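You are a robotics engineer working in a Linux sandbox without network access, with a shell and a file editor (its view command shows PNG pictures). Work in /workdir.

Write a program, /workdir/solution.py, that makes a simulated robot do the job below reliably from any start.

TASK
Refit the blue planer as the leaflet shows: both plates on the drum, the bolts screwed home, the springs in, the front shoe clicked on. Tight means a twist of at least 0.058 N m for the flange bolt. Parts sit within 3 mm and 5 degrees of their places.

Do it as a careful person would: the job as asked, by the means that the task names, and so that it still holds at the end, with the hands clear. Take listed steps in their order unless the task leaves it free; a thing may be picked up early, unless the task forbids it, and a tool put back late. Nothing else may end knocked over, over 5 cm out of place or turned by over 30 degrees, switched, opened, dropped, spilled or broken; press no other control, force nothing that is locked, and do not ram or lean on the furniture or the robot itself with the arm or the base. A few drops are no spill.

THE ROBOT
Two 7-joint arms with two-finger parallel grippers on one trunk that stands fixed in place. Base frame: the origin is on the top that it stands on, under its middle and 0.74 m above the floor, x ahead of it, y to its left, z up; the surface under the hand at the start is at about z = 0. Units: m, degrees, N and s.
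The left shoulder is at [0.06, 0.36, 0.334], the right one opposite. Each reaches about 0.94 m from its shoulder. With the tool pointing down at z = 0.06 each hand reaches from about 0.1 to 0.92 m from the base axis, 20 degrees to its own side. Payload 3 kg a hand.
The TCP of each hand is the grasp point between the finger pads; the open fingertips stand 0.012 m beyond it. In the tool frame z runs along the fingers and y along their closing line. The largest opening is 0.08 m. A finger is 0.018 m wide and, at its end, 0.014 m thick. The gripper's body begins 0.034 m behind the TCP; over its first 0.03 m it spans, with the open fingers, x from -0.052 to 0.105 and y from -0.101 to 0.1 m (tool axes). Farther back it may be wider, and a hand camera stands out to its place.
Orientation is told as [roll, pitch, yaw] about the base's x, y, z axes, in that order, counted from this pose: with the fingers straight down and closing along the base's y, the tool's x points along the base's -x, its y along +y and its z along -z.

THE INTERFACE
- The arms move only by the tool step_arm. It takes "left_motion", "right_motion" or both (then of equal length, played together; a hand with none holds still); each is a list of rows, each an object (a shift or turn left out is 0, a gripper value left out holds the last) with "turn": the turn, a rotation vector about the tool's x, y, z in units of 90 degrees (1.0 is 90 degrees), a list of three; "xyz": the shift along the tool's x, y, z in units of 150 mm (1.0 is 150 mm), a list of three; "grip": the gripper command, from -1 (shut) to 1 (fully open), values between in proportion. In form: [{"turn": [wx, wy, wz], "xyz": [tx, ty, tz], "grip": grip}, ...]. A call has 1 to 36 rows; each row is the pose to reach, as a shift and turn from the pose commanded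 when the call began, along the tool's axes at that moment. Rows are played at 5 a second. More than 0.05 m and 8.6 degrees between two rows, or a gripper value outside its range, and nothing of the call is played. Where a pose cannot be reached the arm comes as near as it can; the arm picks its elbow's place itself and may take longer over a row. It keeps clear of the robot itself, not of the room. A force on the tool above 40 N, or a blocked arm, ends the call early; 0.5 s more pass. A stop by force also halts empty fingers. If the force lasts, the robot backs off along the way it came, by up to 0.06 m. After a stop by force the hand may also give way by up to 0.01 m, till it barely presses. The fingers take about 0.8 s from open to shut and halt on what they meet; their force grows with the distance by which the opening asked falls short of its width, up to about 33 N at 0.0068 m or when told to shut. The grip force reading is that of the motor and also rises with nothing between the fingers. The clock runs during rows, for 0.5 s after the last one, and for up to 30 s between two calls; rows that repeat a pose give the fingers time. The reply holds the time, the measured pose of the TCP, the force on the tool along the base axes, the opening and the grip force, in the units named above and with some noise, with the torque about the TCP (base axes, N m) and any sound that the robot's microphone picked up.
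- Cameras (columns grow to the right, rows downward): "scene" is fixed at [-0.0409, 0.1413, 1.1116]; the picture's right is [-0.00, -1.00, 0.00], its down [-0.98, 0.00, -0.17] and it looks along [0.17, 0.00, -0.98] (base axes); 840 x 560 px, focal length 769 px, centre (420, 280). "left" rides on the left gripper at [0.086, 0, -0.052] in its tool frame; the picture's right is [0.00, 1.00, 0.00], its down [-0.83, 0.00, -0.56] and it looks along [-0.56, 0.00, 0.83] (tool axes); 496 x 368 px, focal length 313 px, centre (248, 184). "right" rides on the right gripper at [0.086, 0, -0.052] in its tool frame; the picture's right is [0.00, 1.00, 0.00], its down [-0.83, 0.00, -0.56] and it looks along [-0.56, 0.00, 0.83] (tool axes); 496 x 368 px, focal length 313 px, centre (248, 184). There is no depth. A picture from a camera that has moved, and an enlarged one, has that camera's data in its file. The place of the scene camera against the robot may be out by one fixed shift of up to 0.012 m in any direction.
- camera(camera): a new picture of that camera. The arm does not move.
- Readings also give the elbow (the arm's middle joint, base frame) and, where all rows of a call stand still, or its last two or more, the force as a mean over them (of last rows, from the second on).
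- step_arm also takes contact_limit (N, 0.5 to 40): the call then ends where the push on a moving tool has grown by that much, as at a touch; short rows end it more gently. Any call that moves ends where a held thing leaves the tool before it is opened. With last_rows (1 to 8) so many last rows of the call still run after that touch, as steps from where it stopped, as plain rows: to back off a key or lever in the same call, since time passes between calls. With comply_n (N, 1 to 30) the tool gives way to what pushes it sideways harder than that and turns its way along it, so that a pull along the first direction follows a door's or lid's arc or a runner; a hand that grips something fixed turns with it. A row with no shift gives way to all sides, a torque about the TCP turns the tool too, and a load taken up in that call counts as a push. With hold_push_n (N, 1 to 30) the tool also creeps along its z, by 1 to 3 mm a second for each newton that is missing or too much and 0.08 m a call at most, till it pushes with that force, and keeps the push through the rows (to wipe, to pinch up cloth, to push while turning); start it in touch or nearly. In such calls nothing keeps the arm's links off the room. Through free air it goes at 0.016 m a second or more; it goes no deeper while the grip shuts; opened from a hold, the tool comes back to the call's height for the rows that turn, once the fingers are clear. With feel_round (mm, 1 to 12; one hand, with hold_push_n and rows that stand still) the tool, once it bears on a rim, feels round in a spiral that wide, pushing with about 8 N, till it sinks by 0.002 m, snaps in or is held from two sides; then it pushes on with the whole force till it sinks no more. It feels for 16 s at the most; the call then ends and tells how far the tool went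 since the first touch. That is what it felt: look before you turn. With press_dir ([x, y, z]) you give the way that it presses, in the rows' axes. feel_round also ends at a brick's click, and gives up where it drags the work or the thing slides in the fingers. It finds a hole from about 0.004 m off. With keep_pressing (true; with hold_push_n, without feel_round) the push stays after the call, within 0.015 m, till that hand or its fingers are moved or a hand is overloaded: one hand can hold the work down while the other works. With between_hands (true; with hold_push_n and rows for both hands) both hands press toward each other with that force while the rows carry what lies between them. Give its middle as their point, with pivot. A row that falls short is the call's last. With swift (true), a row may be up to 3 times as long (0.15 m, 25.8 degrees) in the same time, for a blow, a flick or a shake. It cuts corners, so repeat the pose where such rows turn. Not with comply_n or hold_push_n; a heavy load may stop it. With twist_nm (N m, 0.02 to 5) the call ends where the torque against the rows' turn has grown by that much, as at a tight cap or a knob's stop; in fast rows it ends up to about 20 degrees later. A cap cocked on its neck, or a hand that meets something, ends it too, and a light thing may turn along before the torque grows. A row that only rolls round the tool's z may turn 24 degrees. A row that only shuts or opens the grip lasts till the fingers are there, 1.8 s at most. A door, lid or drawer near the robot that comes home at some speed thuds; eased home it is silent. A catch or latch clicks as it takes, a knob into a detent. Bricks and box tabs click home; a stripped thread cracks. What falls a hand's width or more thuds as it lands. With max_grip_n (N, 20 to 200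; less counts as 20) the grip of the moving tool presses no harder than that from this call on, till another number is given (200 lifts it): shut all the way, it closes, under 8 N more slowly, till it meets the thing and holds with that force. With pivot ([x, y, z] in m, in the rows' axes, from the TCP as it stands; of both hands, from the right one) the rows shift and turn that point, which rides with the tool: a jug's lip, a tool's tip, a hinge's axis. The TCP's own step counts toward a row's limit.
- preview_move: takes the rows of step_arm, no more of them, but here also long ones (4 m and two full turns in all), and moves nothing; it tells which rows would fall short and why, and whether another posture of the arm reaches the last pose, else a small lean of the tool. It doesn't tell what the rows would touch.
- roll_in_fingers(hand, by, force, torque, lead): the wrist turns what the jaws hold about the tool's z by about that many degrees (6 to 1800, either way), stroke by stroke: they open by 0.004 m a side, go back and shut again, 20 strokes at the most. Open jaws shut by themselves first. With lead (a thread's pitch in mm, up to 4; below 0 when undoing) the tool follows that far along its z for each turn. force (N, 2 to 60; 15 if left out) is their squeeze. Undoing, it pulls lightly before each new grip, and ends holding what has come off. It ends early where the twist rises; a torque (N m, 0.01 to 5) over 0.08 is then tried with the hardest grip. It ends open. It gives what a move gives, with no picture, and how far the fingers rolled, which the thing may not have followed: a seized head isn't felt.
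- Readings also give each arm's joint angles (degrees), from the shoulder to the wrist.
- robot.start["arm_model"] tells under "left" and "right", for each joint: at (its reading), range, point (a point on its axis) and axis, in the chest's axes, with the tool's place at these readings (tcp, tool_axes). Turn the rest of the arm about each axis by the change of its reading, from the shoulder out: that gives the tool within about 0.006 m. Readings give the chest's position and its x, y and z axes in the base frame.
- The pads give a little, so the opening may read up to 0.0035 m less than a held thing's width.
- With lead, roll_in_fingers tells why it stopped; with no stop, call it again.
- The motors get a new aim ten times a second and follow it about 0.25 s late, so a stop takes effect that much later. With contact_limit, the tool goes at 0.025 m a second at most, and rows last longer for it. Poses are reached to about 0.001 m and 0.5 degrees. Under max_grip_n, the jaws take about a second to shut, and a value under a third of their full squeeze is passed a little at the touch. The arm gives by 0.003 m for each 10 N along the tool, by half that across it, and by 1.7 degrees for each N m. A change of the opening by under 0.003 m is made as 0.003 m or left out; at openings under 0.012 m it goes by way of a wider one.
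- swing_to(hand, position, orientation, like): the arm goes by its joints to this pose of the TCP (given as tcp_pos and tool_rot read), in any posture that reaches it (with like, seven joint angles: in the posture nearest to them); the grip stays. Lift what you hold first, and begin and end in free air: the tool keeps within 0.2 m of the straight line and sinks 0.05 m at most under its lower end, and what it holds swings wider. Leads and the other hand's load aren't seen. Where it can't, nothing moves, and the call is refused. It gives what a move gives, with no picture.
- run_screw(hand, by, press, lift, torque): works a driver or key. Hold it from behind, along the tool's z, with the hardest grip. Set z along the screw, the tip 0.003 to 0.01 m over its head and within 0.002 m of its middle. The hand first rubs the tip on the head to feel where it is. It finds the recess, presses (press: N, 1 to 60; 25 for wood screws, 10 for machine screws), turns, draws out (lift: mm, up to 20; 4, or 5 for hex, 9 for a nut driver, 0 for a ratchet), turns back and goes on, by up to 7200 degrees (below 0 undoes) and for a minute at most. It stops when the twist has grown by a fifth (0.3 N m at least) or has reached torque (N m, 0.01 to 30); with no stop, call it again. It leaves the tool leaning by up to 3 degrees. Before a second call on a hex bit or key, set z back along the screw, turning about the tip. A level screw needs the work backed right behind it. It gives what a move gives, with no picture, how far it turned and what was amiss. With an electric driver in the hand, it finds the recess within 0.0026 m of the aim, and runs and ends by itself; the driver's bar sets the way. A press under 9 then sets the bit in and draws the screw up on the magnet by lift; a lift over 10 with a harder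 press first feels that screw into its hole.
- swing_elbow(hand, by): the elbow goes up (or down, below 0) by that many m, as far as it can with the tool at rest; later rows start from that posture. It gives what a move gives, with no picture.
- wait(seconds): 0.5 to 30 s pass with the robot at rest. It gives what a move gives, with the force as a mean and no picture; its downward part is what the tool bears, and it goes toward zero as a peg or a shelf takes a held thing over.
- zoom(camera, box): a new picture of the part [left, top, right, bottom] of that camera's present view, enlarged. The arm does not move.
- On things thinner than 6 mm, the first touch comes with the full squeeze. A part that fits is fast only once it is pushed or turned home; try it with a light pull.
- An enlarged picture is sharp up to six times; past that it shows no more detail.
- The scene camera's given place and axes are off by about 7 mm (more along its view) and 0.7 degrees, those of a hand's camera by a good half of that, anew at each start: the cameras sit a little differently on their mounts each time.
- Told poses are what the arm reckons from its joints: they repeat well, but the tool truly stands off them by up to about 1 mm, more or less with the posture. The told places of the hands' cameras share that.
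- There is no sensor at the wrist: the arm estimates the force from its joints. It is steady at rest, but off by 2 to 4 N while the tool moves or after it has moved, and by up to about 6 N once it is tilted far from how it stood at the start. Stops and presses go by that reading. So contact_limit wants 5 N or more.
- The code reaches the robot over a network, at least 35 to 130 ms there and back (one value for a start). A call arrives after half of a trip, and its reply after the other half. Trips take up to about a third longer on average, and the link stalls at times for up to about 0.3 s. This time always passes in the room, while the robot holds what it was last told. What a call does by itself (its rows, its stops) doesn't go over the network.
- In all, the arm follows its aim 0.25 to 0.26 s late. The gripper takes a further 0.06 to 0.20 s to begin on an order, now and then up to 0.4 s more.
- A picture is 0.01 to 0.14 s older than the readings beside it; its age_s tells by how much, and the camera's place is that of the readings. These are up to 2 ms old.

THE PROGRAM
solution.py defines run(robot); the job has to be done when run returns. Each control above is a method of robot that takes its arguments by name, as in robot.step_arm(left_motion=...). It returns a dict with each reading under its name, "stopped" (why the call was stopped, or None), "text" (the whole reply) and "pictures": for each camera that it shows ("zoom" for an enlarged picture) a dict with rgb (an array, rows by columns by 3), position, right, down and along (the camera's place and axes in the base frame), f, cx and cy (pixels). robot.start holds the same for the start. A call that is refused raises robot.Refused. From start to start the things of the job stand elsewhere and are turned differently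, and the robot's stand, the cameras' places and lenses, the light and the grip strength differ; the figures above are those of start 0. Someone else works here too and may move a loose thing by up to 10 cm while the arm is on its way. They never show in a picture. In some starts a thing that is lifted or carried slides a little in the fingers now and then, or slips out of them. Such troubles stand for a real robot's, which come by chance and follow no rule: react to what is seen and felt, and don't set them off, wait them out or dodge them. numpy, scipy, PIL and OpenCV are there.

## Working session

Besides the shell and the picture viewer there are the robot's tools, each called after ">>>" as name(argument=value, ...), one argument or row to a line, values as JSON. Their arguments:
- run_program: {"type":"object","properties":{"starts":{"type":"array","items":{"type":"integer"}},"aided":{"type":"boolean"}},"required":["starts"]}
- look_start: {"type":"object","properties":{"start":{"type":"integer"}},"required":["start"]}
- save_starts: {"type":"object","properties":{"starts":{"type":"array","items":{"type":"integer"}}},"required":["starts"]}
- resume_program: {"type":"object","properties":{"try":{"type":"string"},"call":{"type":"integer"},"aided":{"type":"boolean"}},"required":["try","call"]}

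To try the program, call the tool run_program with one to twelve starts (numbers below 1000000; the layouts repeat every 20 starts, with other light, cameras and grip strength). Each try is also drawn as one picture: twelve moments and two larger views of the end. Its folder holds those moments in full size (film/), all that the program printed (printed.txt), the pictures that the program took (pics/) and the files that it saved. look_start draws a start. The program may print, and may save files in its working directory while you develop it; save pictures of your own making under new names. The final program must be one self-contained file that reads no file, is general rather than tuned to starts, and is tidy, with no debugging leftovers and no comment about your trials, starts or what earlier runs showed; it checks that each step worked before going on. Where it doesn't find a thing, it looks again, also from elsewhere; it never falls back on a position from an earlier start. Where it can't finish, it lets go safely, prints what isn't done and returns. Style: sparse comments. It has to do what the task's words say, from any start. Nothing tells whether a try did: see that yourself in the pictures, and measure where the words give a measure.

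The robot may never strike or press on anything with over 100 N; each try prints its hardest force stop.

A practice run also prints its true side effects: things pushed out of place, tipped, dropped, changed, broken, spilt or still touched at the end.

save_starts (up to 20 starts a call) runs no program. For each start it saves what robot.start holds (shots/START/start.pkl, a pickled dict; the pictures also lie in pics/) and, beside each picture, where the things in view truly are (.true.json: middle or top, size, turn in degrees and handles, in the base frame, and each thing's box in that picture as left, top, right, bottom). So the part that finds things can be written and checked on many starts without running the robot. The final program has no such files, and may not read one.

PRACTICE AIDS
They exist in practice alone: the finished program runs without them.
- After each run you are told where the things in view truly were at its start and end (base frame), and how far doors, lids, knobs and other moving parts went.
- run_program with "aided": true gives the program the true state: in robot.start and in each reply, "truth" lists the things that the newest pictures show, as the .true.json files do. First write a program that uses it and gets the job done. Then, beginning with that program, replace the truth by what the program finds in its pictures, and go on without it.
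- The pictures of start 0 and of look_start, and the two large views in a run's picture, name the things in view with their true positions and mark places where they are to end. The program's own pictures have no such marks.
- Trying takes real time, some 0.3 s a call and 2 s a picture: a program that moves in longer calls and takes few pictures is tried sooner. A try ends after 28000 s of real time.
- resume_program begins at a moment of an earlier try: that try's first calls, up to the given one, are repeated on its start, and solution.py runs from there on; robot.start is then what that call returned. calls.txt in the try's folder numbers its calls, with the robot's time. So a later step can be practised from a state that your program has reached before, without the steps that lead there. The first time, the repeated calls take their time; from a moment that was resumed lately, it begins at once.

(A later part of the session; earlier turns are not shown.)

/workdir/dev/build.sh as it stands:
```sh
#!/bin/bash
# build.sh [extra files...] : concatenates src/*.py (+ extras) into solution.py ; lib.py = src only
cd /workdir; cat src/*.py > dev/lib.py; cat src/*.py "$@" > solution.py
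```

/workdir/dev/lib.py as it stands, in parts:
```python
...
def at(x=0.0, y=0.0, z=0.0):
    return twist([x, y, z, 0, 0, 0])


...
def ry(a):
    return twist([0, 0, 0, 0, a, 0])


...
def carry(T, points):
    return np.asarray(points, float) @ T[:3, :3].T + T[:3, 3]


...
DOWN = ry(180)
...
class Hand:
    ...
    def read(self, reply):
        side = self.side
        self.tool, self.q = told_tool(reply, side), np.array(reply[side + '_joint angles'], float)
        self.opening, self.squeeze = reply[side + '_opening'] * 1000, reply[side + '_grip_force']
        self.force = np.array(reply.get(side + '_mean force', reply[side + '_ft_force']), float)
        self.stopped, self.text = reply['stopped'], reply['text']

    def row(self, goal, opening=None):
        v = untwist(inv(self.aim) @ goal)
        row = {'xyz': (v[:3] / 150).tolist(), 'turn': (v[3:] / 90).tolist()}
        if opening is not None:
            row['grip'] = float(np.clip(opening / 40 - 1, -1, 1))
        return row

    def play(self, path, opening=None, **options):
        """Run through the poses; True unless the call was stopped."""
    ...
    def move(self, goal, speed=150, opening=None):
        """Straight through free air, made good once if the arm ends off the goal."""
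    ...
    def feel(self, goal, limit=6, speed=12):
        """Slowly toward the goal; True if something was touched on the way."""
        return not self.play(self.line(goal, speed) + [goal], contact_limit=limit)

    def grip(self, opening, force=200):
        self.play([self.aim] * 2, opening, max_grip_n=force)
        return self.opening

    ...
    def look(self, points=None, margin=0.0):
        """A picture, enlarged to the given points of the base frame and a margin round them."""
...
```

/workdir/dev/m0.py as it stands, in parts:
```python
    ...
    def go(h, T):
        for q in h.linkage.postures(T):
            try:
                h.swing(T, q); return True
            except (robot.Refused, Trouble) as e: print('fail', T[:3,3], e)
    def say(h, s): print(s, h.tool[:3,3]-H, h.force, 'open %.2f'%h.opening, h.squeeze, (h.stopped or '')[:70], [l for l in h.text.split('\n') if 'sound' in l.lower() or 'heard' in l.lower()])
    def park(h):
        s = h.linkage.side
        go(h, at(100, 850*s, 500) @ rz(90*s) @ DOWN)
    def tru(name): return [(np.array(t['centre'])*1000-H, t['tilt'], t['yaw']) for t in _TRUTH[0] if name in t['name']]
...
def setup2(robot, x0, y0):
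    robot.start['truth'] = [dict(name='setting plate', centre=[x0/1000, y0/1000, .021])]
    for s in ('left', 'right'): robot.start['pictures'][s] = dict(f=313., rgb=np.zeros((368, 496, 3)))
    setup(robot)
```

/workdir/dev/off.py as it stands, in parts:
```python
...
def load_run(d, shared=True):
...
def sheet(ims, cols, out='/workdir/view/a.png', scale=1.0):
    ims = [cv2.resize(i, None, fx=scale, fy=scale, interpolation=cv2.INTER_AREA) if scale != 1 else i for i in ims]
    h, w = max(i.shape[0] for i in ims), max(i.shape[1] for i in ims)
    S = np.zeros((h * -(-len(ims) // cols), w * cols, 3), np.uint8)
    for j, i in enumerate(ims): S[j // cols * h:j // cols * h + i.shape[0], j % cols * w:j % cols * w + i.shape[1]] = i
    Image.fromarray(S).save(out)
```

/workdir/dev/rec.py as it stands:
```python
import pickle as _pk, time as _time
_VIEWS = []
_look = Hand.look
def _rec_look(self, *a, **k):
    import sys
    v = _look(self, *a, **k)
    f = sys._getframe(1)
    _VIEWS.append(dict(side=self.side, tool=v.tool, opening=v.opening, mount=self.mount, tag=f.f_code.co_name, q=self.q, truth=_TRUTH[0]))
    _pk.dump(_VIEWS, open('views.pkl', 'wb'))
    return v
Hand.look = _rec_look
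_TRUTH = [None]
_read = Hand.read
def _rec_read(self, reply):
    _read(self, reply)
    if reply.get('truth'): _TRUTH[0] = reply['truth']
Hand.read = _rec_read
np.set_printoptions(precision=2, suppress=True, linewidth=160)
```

>>> resume_program(
  try="017_start14",
  call=65,
  aided=true,
)

```text
start 14: the program ran to its end; ended at 365 s after 48 calls; force stops 0; side effects: none; picture: runs/019_start14/film.png
truly, at the start (base frame, m): setting plate middle [0.144, 0.15, 0.021], turned -90.0 degrees; drum clamp plate middle [0.144, 0.098, 0.022], turned -90.0 degrees; shoe spring middle [0.125, -0.121, 0.014], turned -90.0 degrees; shoe spring middle [0.163, -0.121, 0.014], turned -90.0 degrees; flange bolt middle [0.131, 0.055, 0.022], turned -90.0 degrees; flange bolt middle [0.161, 0.055, 0.022], turned -90.0 degrees; flange bolt middle [0.146, 0.031, 0.022], turned -90.0 degrees; front shoe middle [0.144, -0.179, 0.025], turned -90.0 degrees; planer leaflet middle [0.508, 0.275, 0.133], turned -87.0 degrees
truly, at the end (base frame, m): setting plate middle [0.277, -0.09, 0.153], turned -90.0 degrees; drum clamp plate middle [0.277, -0.09, 0.156], turned -90.0 degrees; shoe spring middle [0.125, -0.121, 0.014], turned -90.0 degrees; flange bolt middle [0.131, 0.055, 0.022], turned -90.0 degrees; flange bolt middle [0.277, -0.09, 0.155], turned -111.0 degrees; flange bolt middle [0.146, 0.031, 0.022], turned -90.0 degrees; front shoe middle [0.144, -0.179, 0.025], turned -90.0 degrees; pivot nut middle [0.277, -0.47, 0.049], turned -90.0 degrees; planer leaflet middle [0.508, 0.275, 0.133], turned -87.0 degrees
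0.06 {'stopped': 'the twist at the wrist rose to the torque asked for', 'clock': 238.4, 'fingers rolled': 12.0, 'strokes': 2} -64.5 21.099999999999994 [(array([0., 0., 3.]), 0, -95.0)]
0.075 {'stopped': 'the twist at the wrist rose to the torque asked for', 'clock': 255.1, 'fingers rolled': 12.0, 'strokes': 2} -67.0 20.19999999999999 [(array([0., 0., 3.]), 0, -97.0)]
0.1 {'stopped': 'the twist at the wrist rose to the torque asked for', 'clock': 271.3, 'fingers rolled': 22.0, 'strokes': 2} -71.5 21.099999999999994 [(array([0., 0., 3.]), 0, -102.0)]
0.1 {'stopped': 'the twist at the wrist rose to the torque asked for', 'clock': 289.1, 'fingers rolled': 22.0, 'strokes': 2} -76.1 20.30000000000001 [(array([0., 0., 3.]), 0, -106.0)]
0.15 {'stopped': 'the twist at the wrist rose to the torque asked for', 'clock': 308.0, 'fingers rolled': 32.0, 'strokes': 2} -22.3 21.0 [(array([0., 0., 3.]), 0, -109.0)]
0.2 {'stopped': None, 'clock': 326.9, 'fingers rolled': 90.0, 'strokes': 2} -75.0 20.900000000000006 [(array([0., 0., 3.]), 0, -110.0)]
0.3 {'stopped': None, 'clock': 345.2, 'fingers rolled': 90.0, 'strokes': 2} -74.4 20.30000000000001 [(array([0., 0., 3.]), 0, -111.0)]
0.5 {'stopped': None, 'clock': 363.5, 'fingers rolled': 90.0, 'strokes': 2} -74.9 20.400000000000006 [(array([0., 0., 3.]), 0, -111.0)]
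```

```bash
cd /workdir
cat > dev/m2.py <<'E'
def extra(r): return {k: v for k, v in r.items() if not k.startswith(('left_', 'right_', 'chest', 'truth', 'pictures', 'text', 'arm_model'))}
def run(robot):
    setup2(robot, 144, 150)
    R.move(at(z=100) @ R.aim); R.move(at(400, -100, 400) @ DOWN); park(R)
    h = L
    go(h, at(350, 50, 400) @ DOWN)
    for sx in (-1, 1):
        B = at(S[0]+19*sx, S[1]-271, 23)
        G = B @ at(z=5) @ DOWN
        h.move(at(z=220) @ G, opening=22)
        h.move(at(z=20) @ G); h.look(B[:3,3], 25)
        h.move(G, 20); say(h, 'at spring')
        h.grip(0); say(h, 'grip')
        h.move(at(z=20) @ G, 30); h.move(at(z=220) @ G)
        T = P @ at(22*sx, -56, -5+17+5) @ DOWN
        h.move(at(z=30) @ T); h.move(at(z=2) @ T, 40); h.look(carry(T, [0,0,15]), 22)
        h.feel(at(z=-11) @ T, 5, 6); say(h, 'down'); h.look(carry(T, [0,0,15]), 22)
        h.grip(22); h.move(at(z=40) @ T); h.look(carry(T, [0,0,15]), 22); h.play([h.aim]); print(tru('spring'))
    B = at(S[0], S[1]-329, 41)
    G = B @ at(z=6) @ DOWN
    h.move(at(z=220) @ G, opening=68)
    h.move(at(z=20) @ G); h.move(G, 20); h.grip(0); say(h, 'grip shoe'); h.look(B[:3,3], 50)
    h.move(at(z=30) @ G, 30); h.move(at(z=220) @ G)
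    T = P @ at(0, -56, 13+6) @ DOWN
    h.move(at(z=50) @ T); h.move(at(z=30) @ T, 40); h.look(carry(T, [0,0,0]), 50)
    for lim in (5, 5, 5, 5, 5):
        h.feel(T, lim, 10); say(h, 'down'); print(h.text.split('\n')[-2:])
    h.look(carry(T, [0,0,0]), 50); h.play([h.aim]); print(tru('shoe'))
E
dev/build.sh dev/rec.py dev/m0.py dev/m2.py
```

```text
(no output)
```

>>> resume_program(
  try="017_start14",
  call=65,
  aided=true,
)

```text
start 14: the program crashed; ended at 262 s after 24 calls; force stops 1, the hardest at 40 N; side effects: none; picture: runs/020_start14/film.png
truly, at the start (base frame, m): setting plate middle [0.144, 0.15, 0.021], turned -90.0 degrees; drum clamp plate middle [0.144, 0.098, 0.022], turned -90.0 degrees; shoe spring middle [0.125, -0.121, 0.014], turned -90.0 degrees; shoe spring middle [0.163, -0.121, 0.014], turned -90.0 degrees; flange bolt middle [0.131, 0.055, 0.022], turned -90.0 degrees; flange bolt middle [0.161, 0.055, 0.022], turned -90.0 degrees; flange bolt middle [0.146, 0.031, 0.022], turned -90.0 degrees; front shoe middle [0.144, -0.179, 0.025], turned -90.0 degrees; planer leaflet middle [0.508, 0.275, 0.133], turned -87.0 degrees
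truly, at the end (base frame, m): drum clamp plate middle [0.277, -0.09, 0.156], turned -90.0 degrees; shoe spring middle [0.255, -0.147, 0.147], turned -90.0 degrees; flange bolt middle [0.277, -0.09, 0.155], turned -94.0 degrees; front shoe middle [0.144, -0.18, 0.025], turned -90.0 degrees; pivot nut middle [0.277, -0.47, 0.049], turned -90.0 degrees
at spring [-151.4  -31.3 -122.8] [0.7 3.  3.5] open 21.10 0.0  []
grip [-151.4  -31.5 -123.2] [0.8  1.45 1.52] open 13.10 26.6  []
down [-21.3 -56.6  10.1] [ 1.1  1.4 -0.8] open 13.00 27.1 stopped in row 11 (left hand): the force on the tool changed by as muc []
[(array([-22., -57.,  -5.]), 0, -90.0), (array([-114.,  -31., -138.]), 0, -90.0)]
Traceback (most recent call last):
  File "solution.py", line 567, in run
    h.move(at(z=20) @ G); h.look(B[:3,3], 25)
    ~~~~~~^^^^^^^^^^^^^^
  File "solution.py", line 448, in move
    raise Trouble(f'the {self.side} arm was stopped: {self.stopped}')
<run_path>.Trouble: the left arm was stopped: stopped in row 7 (left hand): the force on the tool passed its limit at 40 N (the readings are from after the stop); the commanded pose is now the measured one
```

```bash
cd /workdir && python3 - <<'E'
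import sys; sys.path.insert(0,'dev')
from off import *
vs = load_run('runs/020_start14')
fs=sorted(glob.glob('runs/020_start14/film/*'))
print(fs[-3:], Image.open(fs[-1]).size)
sheet([v.rgb for v in vs[:4]], 4, scale=0.9)
E
```

```text
['runs/020_start14/film/09_262s.png', 'runs/020_start14/film/10_262s.png', 'runs/020_start14/film/11_262s.png'] (640, 400)
```

View /workdir/view/a.png

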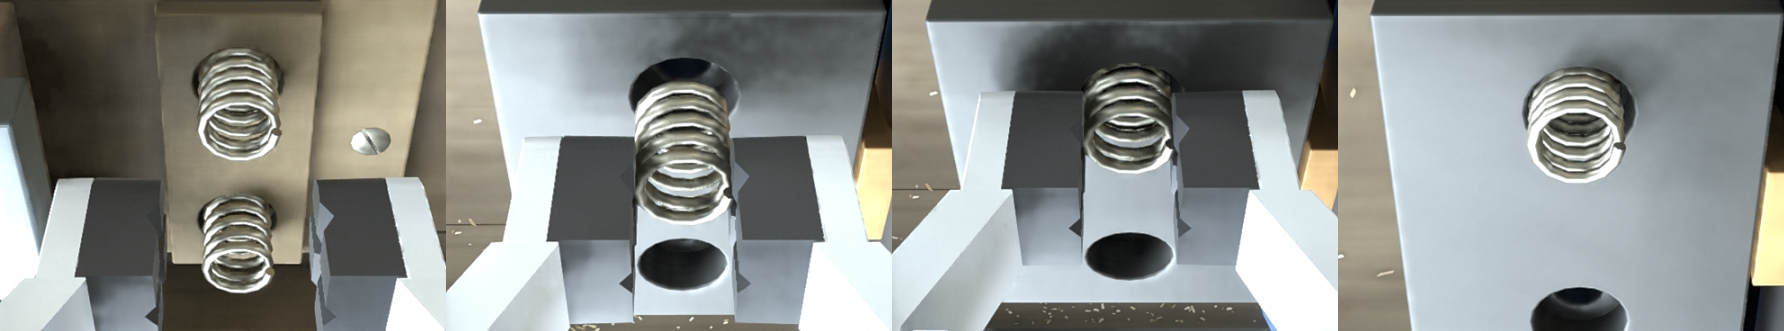

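View /workdir/runs/020_start14/film.png

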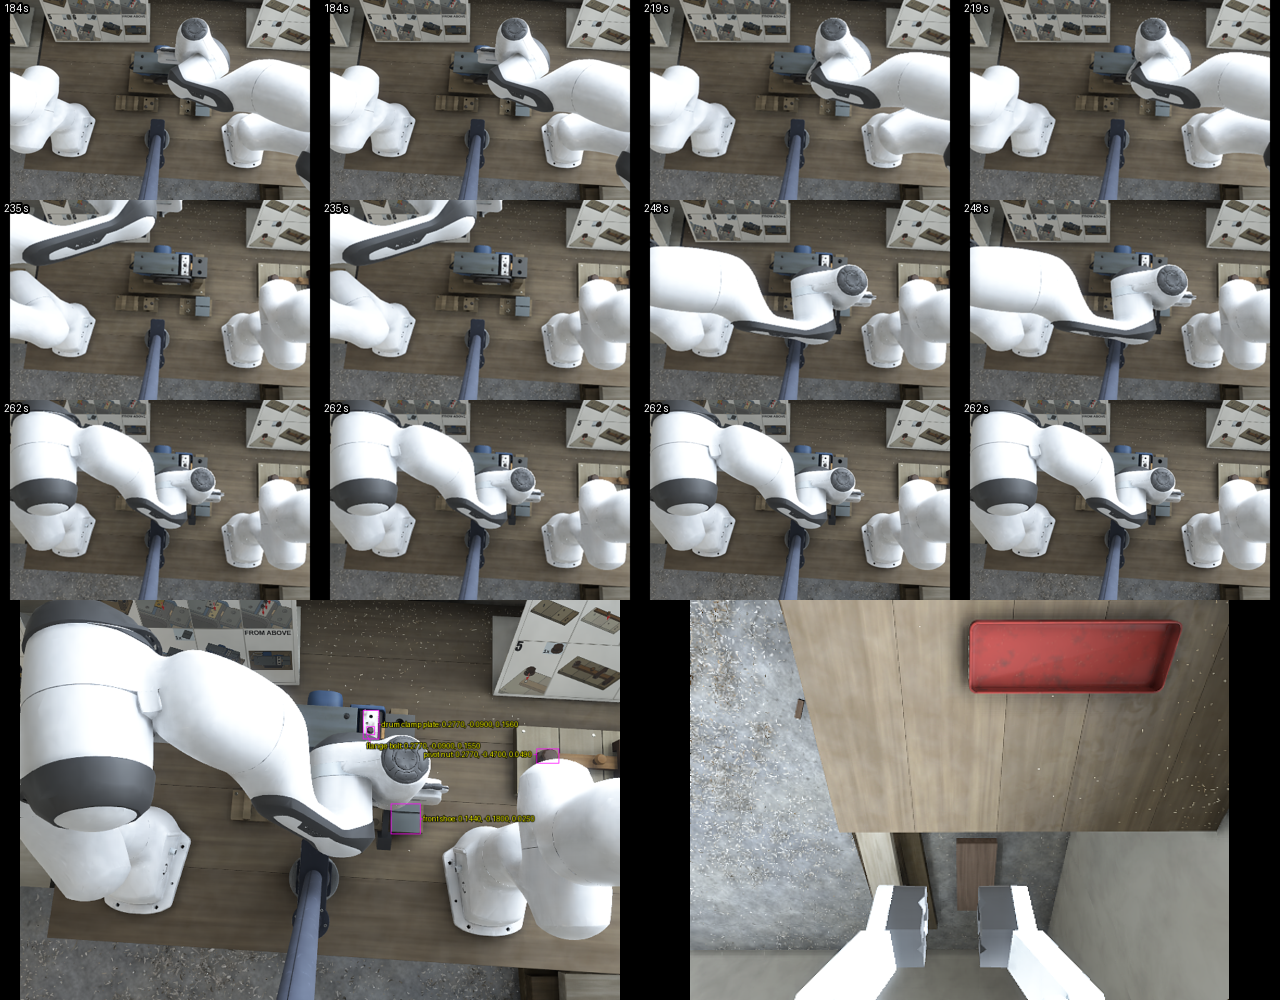

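```bash
cd /workdir
python3 - <<'E'
import sys; sys.path.insert(0,'dev')
from off import *
ims=[]
for s in range(1,10):
    vs = load_run(f'runs/010_start{s}')
    ims+= [vs[6].rgb, vs[7].rgb]
sheet(ims, 6, scale=0.66)
E
```

```text
(no output)
```

View /workdir/view/a.png

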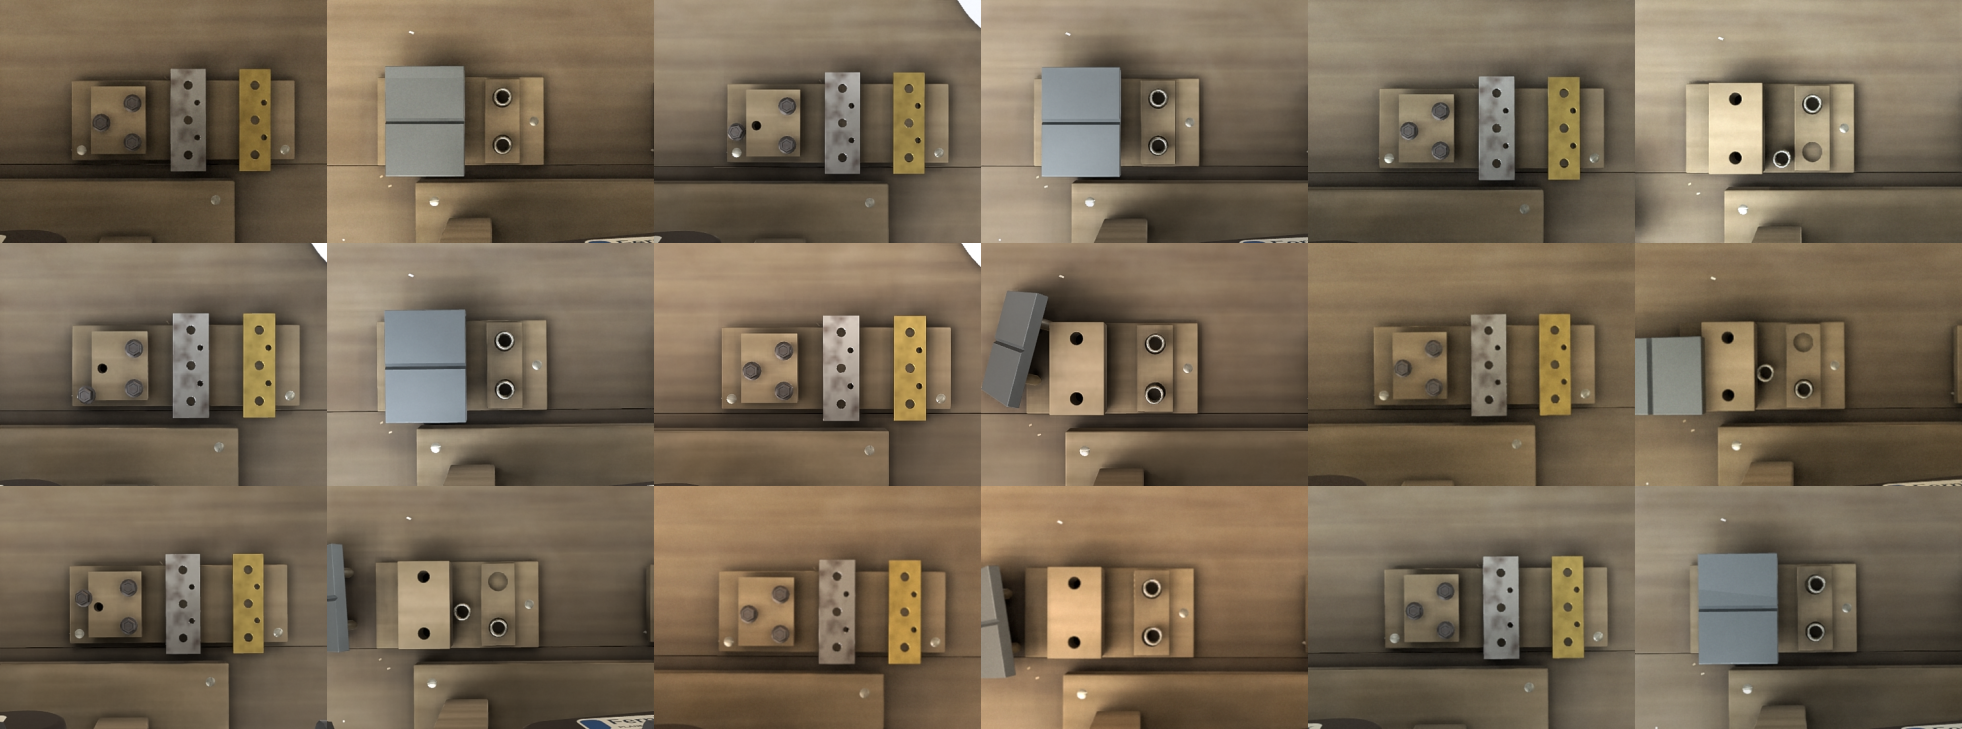

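```bash
cd /workdir && tail -8 runs/020_start14/calls.txt | tr '\n' ';'; python3 - <<'E'
s=open('dev/m2.py').read()
s=s.replace("""    R.move(at(z=100) @ R.aim); R.move(at(400, -100, 400) @ DOWN); park(R)
""","").replace("""    go(h, at(350, 50, 400) @ DOWN)
""","").replace("for sx in (-1, 1):","for sx in (1,):").replace("G = B @ at(z=5) @ DOWN","G = B @ ry(-15) @ at(z=4) @ DOWN").replace("opening=22","opening=19")
s=s.replace("h.grip(0); say(h, 'grip')\n","h.grip(0); say(h, 'grip'); h.look(B[:3,3], 25)\n")
s=s.replace("T = P @ at(22*sx, -56, -5+17+5) @ DOWN","T = P @ at(22*sx, -56, -5+17) @ ry(-15) @ at(z=4) @ DOWN")
open('dev/m2.py','w').write(s)
E
dev/build.sh dev/rec.py dev/m0.py dev/m2.py
```

```text
82 254.8 s step_arm;83 254.9 s zoom;84 256.2 s step_arm;85 257.4 s step_arm;86 257.5 s zoom;87 258.3 s step_arm;88 260.0 s step_arm;89 261.9 s step_arm;
```

>>> resume_program(
  try="020_start14",
  call=87,
  aided=true,
)

```text
start 14: the program crashed; ended at 284 s after 21 calls; force stops 0; side effects: none; picture: runs/021_start14/film.png
truly, at the start (base frame, m): setting plate middle [0.144, 0.15, 0.021], turned -90.0 degrees; drum clamp plate middle [0.144, 0.098, 0.022], turned -90.0 degrees; shoe spring middle [0.125, -0.121, 0.014], turned -90.0 degrees; shoe spring middle [0.163, -0.121, 0.014], turned -90.0 degrees; flange bolt middle [0.131, 0.055, 0.022], turned -90.0 degrees; flange bolt middle [0.161, 0.055, 0.022], turned -90.0 degrees; flange bolt middle [0.146, 0.031, 0.022], turned -90.0 degrees; front shoe middle [0.144, -0.179, 0.025], turned -90.0 degrees; planer leaflet middle [0.508, 0.275, 0.133], turned -87.0 degrees
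truly, at the end (base frame, m): drum clamp plate middle [0.277, -0.09, 0.156], turned -90.0 degrees; shoe spring middle [0.299, -0.146, 0.147], turned -61.0 degrees; pivot nut middle [0.277, -0.47, 0.049], turned -90.0 degrees
at spring [-114.   -31.  -123.1] [ 4.   6.7 10.1] open 17.80 0.0  []
grip [-114.3  -31.8 -124.7] [3.13 4.78 8.61] open 13.10 27.8  []
down [ 21.1 -56.1   9.4] [ 0.5  0.5 -1.9] open 12.60 27.5 stopped in row 10 (left hand): the force on the tool changed by as muc []
[(array([-22., -57.,  -5.]), 0, -90.0), (array([ 22., -56.,  -5.]), 0, -61.0)]
Traceback (most recent call last):
  File "solution.py", line 575, in run
    h.move(at(z=220) @ G, opening=68)
    ~~~~~~^^^^^^^^^^^^^^^^^^^^^^^^^^^
  File "solution.py", line 454, in move
    raise Trouble(f'the {self.side} arm fell short')
<run_path>.Trouble: the left arm fell short
```

```bash
cd /workdir && tail -3 runs/021_start14/calls.txt | tr '\n' ';'; cat > dev/m2.py <<'E'
def run(robot):
    setup2(robot, 144, 150)
    h = L
    print(h.tool[:3,3], h.q)
    B = at(S[0], S[1]-329, 41)
    G = B @ at(z=6) @ DOWN
    for T in (at(z=220) @ G, at(z=170) @ G, at(z=100) @ G, G):
        r = robot.preview_move(left_motion=[h.row(T)]); print({k: v for k, v in r.items() if k != 'pictures'})
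    h.move(at(40, z=170) @ G, opening=68); h.move(at(z=100) @ G)
    h.move(at(z=20) @ G); h.move(G, 20); h.grip(0); say(h, 'grip shoe'); h.look(B[:3,3], 50)
    h.move(at(z=30) @ G, 30); h.move(at(z=100) @ G); h.move(at(40, z=170) @ G)
    T = P @ at(0, -56, 13+6) @ DOWN
    h.move(at(z=50) @ T); h.move(at(z=30) @ T, 40); h.look(carry(T, [0,0,0]), 50)
    for lim in (5, 5, 5, 5, 5):
        h.feel(T, lim, 10); say(h, 'down'); print(h.text.split('\n')[-2:])
    h.look(carry(T, [0,0,0]), 50); h.play([h.aim]); print(tru('shoe'))
E
dev/build.sh dev/rec.py dev/m0.py dev/m2.py
```

```text
106 281.3 s step_arm;107 283.1 s step_arm;108 284.0 s step_arm;
```

>>> resume_program(
  try="021_start14",
  call=106,
  aided=true,
)

```text
start 14: the program ran to its end; ended at 307 s after 23 calls; force stops 0; side effects: refit shoe is still touched; picture: runs/022_start14/film.png
truly, at the start (base frame, m): setting plate middle [0.144, 0.15, 0.021], turned -90.0 degrees; drum clamp plate middle [0.144, 0.098, 0.022], turned -90.0 degrees; shoe spring middle [0.125, -0.121, 0.014], turned -90.0 degrees; shoe spring middle [0.163, -0.121, 0.014], turned -90.0 degrees; flange bolt middle [0.131, 0.055, 0.022], turned -90.0 degrees; flange bolt middle [0.161, 0.055, 0.022], turned -90.0 degrees; flange bolt middle [0.146, 0.031, 0.022], turned -90.0 degrees; front shoe middle [0.144, -0.179, 0.025], turned -90.0 degrees; planer leaflet middle [0.508, 0.275, 0.133], turned -87.0 degrees
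truly, at the end (base frame, m): setting plate middle [0.277, -0.09, 0.153], turned -90.0 degrees; drum clamp plate middle [0.277, -0.09, 0.156], turned -90.0 degrees; shoe spring middle [0.255, -0.147, 0.147], turned -90.0 degrees; flange bolt middle [0.131, 0.055, 0.022], turned -90.0 degrees; flange bolt middle [0.277, -0.09, 0.155], turned -94.0 degrees; flange bolt middle [0.146, 0.031, 0.022], turned -90.0 degrees; front shoe middle [0.277, -0.146, 0.15], turned -90.0 degrees; pivot nut middle [0.277, -0.47, 0.049], turned -90.0 degrees
, 'yaw': -94.0, 'tilt': 0, 'foot_top_z': [0.146, 0.164]}, {'name': 'flange bolt', 'centre': [0.146, 0.031, 0.022], 'size': [0.014, 0.014, 0.018], 'yaw': -90.0, 'tilt': 0, 'foot_top_z': [0.013, 0.031]}, {'name': 'front shoe', 'centre': [0.144, -0.18, 0.025], 'size': [0.058, 0.081, 0.033], 'yaw': -90.0, 'tilt': 0, 'foot_top_z': [0.008, 0.041]}, {'name': 'pivot nut', 'centre': [0.277, -0.47, 0.049], 'size': [0.036, 0.036, 0.025], 'yaw': -90.0, 'tilt': 0, 'foot_top_z': [0.037, 0.062]}]}
grip shoe [-133.4  -89.9 -104.9] [ 0.89  0.56 -1.4 ] open 57.80 27.2  []
down [ -0.5 -56.5  24.3] [ 1.6  0.1 -0.9] open 57.40 26.8 stopped in row 15 (left hand): the force on the tool changed by as muc []
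['chest axes: [[1.0, 0.0, 0.0], [0.0, 1.0, 0.0], [0.0, 0.0, 1.0]]', "stopped in row 15 (left hand): the force on the tool changed by as much as was asked; the commanded pose now lies on the row's line, as far along as the tool got"]
down [ -0.5 -56.5  24.3] [ 1.6  0.  -1.1] open 57.40 26.7 stopped in row 3 (left hand): the force on the tool changed by as much []
['chest axes: [[1.0, 0.0, 0.0], [0.0, 1.0, 0.0], [0.0, 0.0, 1.0]]', "stopped in row 3 (left hand): the force on the tool changed by as much as was asked; the commanded pose now lies on the row's line, as far along as the tool got"]
down [ -0.3 -56.5  24.4] [ 1.5  0.6 -1. ] open 57.40 26.1 stopped in row 4 (left hand): the force on the tool changed by as much []
['chest axes: [[1.0, 0.0, 0.0], [0.0, 1.0, 0.0], [0.0, 0.0, 1.0]]', "stopped in row 4 (left hand): the force on the tool changed by as much as was asked; the commanded pose now lies on the row's line, as far along as the tool got"]
down [ -0.3 -56.5  24.3] [ 1.7  0.4 -1. ] open 57.40 26.6 stopped in row 3 (left hand): the force on the tool changed by as much []
['chest axes: [[1.0, 0.0, 0.0], [0.0, 1.0, 0.0], [0.0, 0.0, 1.0]]', "stopped in row 3 (left hand): the force on the tool changed by as much as was asked; the commanded pose now lies on the row's line, as far along as the tool got"]
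down [ -0.3 -56.6  24.3] [ 1.9  0.5 -1. ] open 57.40 26.2 stopped in row 3 (left hand): the force on the tool changed by as much []
['chest axes: [[1.0, 0.0, 0.0], [0.0, 1.0, 0.0], [0.0, 0.0, 1.0]]', "stopped in row 3 (left hand): the force on the tool changed by as much as was asked; the commanded pose now lies on the row's line, as far along as the tool got"]
[(array([-22., -57.,  -5.]), 0, -90.0), (array([ 22., -56.,  -5.]), 0, -61.0), (array([  0., -56.,  -2.]), 0, -90.0)]
```

```bash
cd /workdir && head -5 runs/022_start14/printed.txt | sed "s/'truth.*//" | cut -c1-900; cat > dev/m2.py <<'E'
def run(robot):
    setup2(robot, 144, 150)
    h = L
    h.grip(64); h.move(at(z=30) @ h.aim, 40); h.look(H+[0,-56,10], 50); h.play([h.aim]); print(tru('shoe'))
    h.grip(12)
    T = P @ at(0, -56, 13+12) @ DOWN
    h.move(at(z=12) @ T)
    for lim in (6, 10, 14, 18, 22, 26, 30):
        h.feel(at(z=-14) @ T, lim, 10); say(h, 'down %d' % lim); print([l for l in h.text.split('\n') if not l.startswith(('left', 'right', 'chest', 'clock', 'stopped'))])
        h.look(H+[0,-56,10], 50); h.play([h.aim]); print(tru('shoe'))
    h.move(at(z=30) @ T); h.look(H+[0,-56,10], 50); h.play([h.aim]); print(tru('shoe'), tru('spring'))
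E
dev/build.sh dev/rec.py dev/m0.py dev/m2.py
```

```text
[ 298.7 -145.4  207.7] [ 77.6   9.5 -10.6 128.2 -19.8  38.3  82.5]
{'stopped': None, 'text': 'left hand would fall short: row 1 (row 1: the arm would meet the other arm; short by 0.028 m and 2.0 degrees; no clear posture reaches the last pose from here; it does with the tool turned by [-15.0, 0.0, 0.0] degrees about the base axes)', 'left hand would fall short': 'row 1 (row 1: the arm would meet the other arm; short by 0.028 m and 2.0 degrees; no clear posture reaches the last pose from here; it does with the tool turned by [-15.0, 0.0, 0.0] degrees about the base axes)', 
{'stopped': None, 'text': 'left hand would fall short: row 1 (row 1: the arm would meet the other arm; short by 0.014 m and 1.0 degrees; no clear posture reaches the last pose from here; it does with the tool turned by [-15.0, 0.0, 0.0] degrees about the base axes)', 'left hand would fall short': 'row 1 (row 1: the arm would meet the other arm; short by 0.014 m and 1.0 degrees; no clear posture reaches the last pose from here; it does with the tool turned by [-15.0, 0.0, 0.0] degrees about the base axes)', 
{'stopped': None, 'text': 'every row is in reach', 'every row is in reach': '', 
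{'stopped': None, 'text': 'every row is in reach', 'every row is in reach': '', 
```

>>> resume_program(
  try="022_start14",
  call=129,
  aided=true,
)

```text
start 14: the program ran to its end; ended at 336 s after 30 calls; force stops 0; side effects: none; picture: runs/023_start14/film.png
truly, at the start (base frame, m): setting plate middle [0.144, 0.15, 0.021], turned -90.0 degrees; drum clamp plate middle [0.144, 0.098, 0.022], turned -90.0 degrees; shoe spring middle [0.125, -0.121, 0.014], turned -90.0 degrees; shoe spring middle [0.163, -0.121, 0.014], turned -90.0 degrees; flange bolt middle [0.131, 0.055, 0.022], turned -90.0 degrees; flange bolt middle [0.161, 0.055, 0.022], turned -90.0 degrees; flange bolt middle [0.146, 0.031, 0.022], turned -90.0 degrees; front shoe middle [0.144, -0.179, 0.025], turned -90.0 degrees; planer leaflet middle [0.508, 0.275, 0.133], turned -87.0 degrees
truly, at the end (base frame, m): setting plate middle [0.277, -0.09, 0.153], turned -90.0 degrees; drum clamp plate middle [0.277, -0.09, 0.156], turned -90.0 degrees; shoe spring middle [0.255, -0.147, 0.147], turned -90.0 degrees; shoe spring middle [0.299, -0.146, 0.147], turned -61.0 degrees; flange bolt middle [0.131, 0.055, 0.022], turned -90.0 degrees; flange bolt middle [0.277, -0.09, 0.155], turned -94.0 degrees; flange bolt middle [0.146, 0.031, 0.022], turned -90.0 degrees; front shoe middle [0.277, -0.146, 0.149], turned -90.0 degrees; pivot nut middle [0.277, -0.47, 0.049], turned -90.0 degrees
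[(array([-22., -57.,  -5.]), 0, -90.0), (array([ 22., -56.,  -5.]), 0, -61.0), (array([  0., -56.,  -2.]), 0, -90.0)]
down 6 [ -1.  -56.2  26.6] [ 1.7  2.  -0.9] open 12.10 0.0 stopped in row 8 (left hand): the force on the tool changed by as much []
[]
[(array([-22., -57.,  -5.]), 0, -90.0), (array([ 22., -56.,  -5.]), 0, -61.0), (array([  0., -56.,  -2.]), 0, -90.0)]
down 10 [ -0.7 -56.4  26.6] [ 1.5  1.7 -1.2] open 12.10 0.1 stopped in row 4 (left hand): the force on the tool changed by as much []
[]
[(array([-22., -57.,  -5.]), 0, -90.0), (array([ 22., -56.,  -5.]), 0, -61.0), (array([  0., -56.,  -2.]), 0, -90.0)]
down 14 [ -0.6 -56.6  26.7] [1.8 1.3 0.2] open 12.20 0.3 stopped in row 5 (left hand): the force on the tool changed by as much []
[]
[(array([-22., -57.,  -5.]), 0, -90.0), (array([ 22., -56.,  -5.]), 0, -61.0), (array([  0., -56.,  -2.]), 0, -90.0)]
down 18 [ -0.3 -56.6  26.7] [2.2 2.4 0.5] open 12.10 0.1 stopped in row 6 (left hand): the force on the tool changed by as much []
[]
[(array([-22., -57.,  -5.]), 0, -90.0), (array([ 22., -56.,  -5.]), 0, -61.0), (array([  0., -56.,  -2.]), 0, -90.0)]
down 22 [  0.  -57.   25.7] [ 1.5  1.3 -0.8] open 12.10 0.0 stopped in row 7 (left hand): the force on the tool changed by as much ['heard: snap']
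['heard: snap']
[(array([-22., -57.,  -5.]), 0, -90.0), (array([ 22., -56.,  -5.]), 0, -61.0), (array([  0., -56.,  -3.]), 0, -90.0)]
down 26 [ -0.3 -56.6  25.7] [1.5 1.2 0.7] open 12.10 0.0 stopped in row 8 (left hand): the force on the tool changed by as much []
[]
[(array([-22., -57.,  -5.]), 0, -90.0), (array([ 22., -56.,  -5.]), 0, -61.0), (array([  0., -56.,  -3.]), 0, -90.0)]
down 30 [ -0.4 -57.   25.7] [ 0.8  1.3 -0.1] open 12.10 0.1 stopped in row 9 (left hand): the force on the tool changed by as much []
[]
[(array([-22., -57.,  -5.]), 0, -90.0), (array([ 22., -56.,  -5.]), 0, -61.0), (array([  0., -56.,  -3.]), 0, -90.0)]
[(array([-22., -57.,  -5.]), 0, -90.0), (array([ 22., -56.,  -5.]), 0, -61.0), (array([  0., -56.,  -3.]), 0, -90.0)] [(array([-22., -57.,  -5.]), 0, -90.0), (array([ 22., -56.,  -5.]), 0, -61.0)]
```

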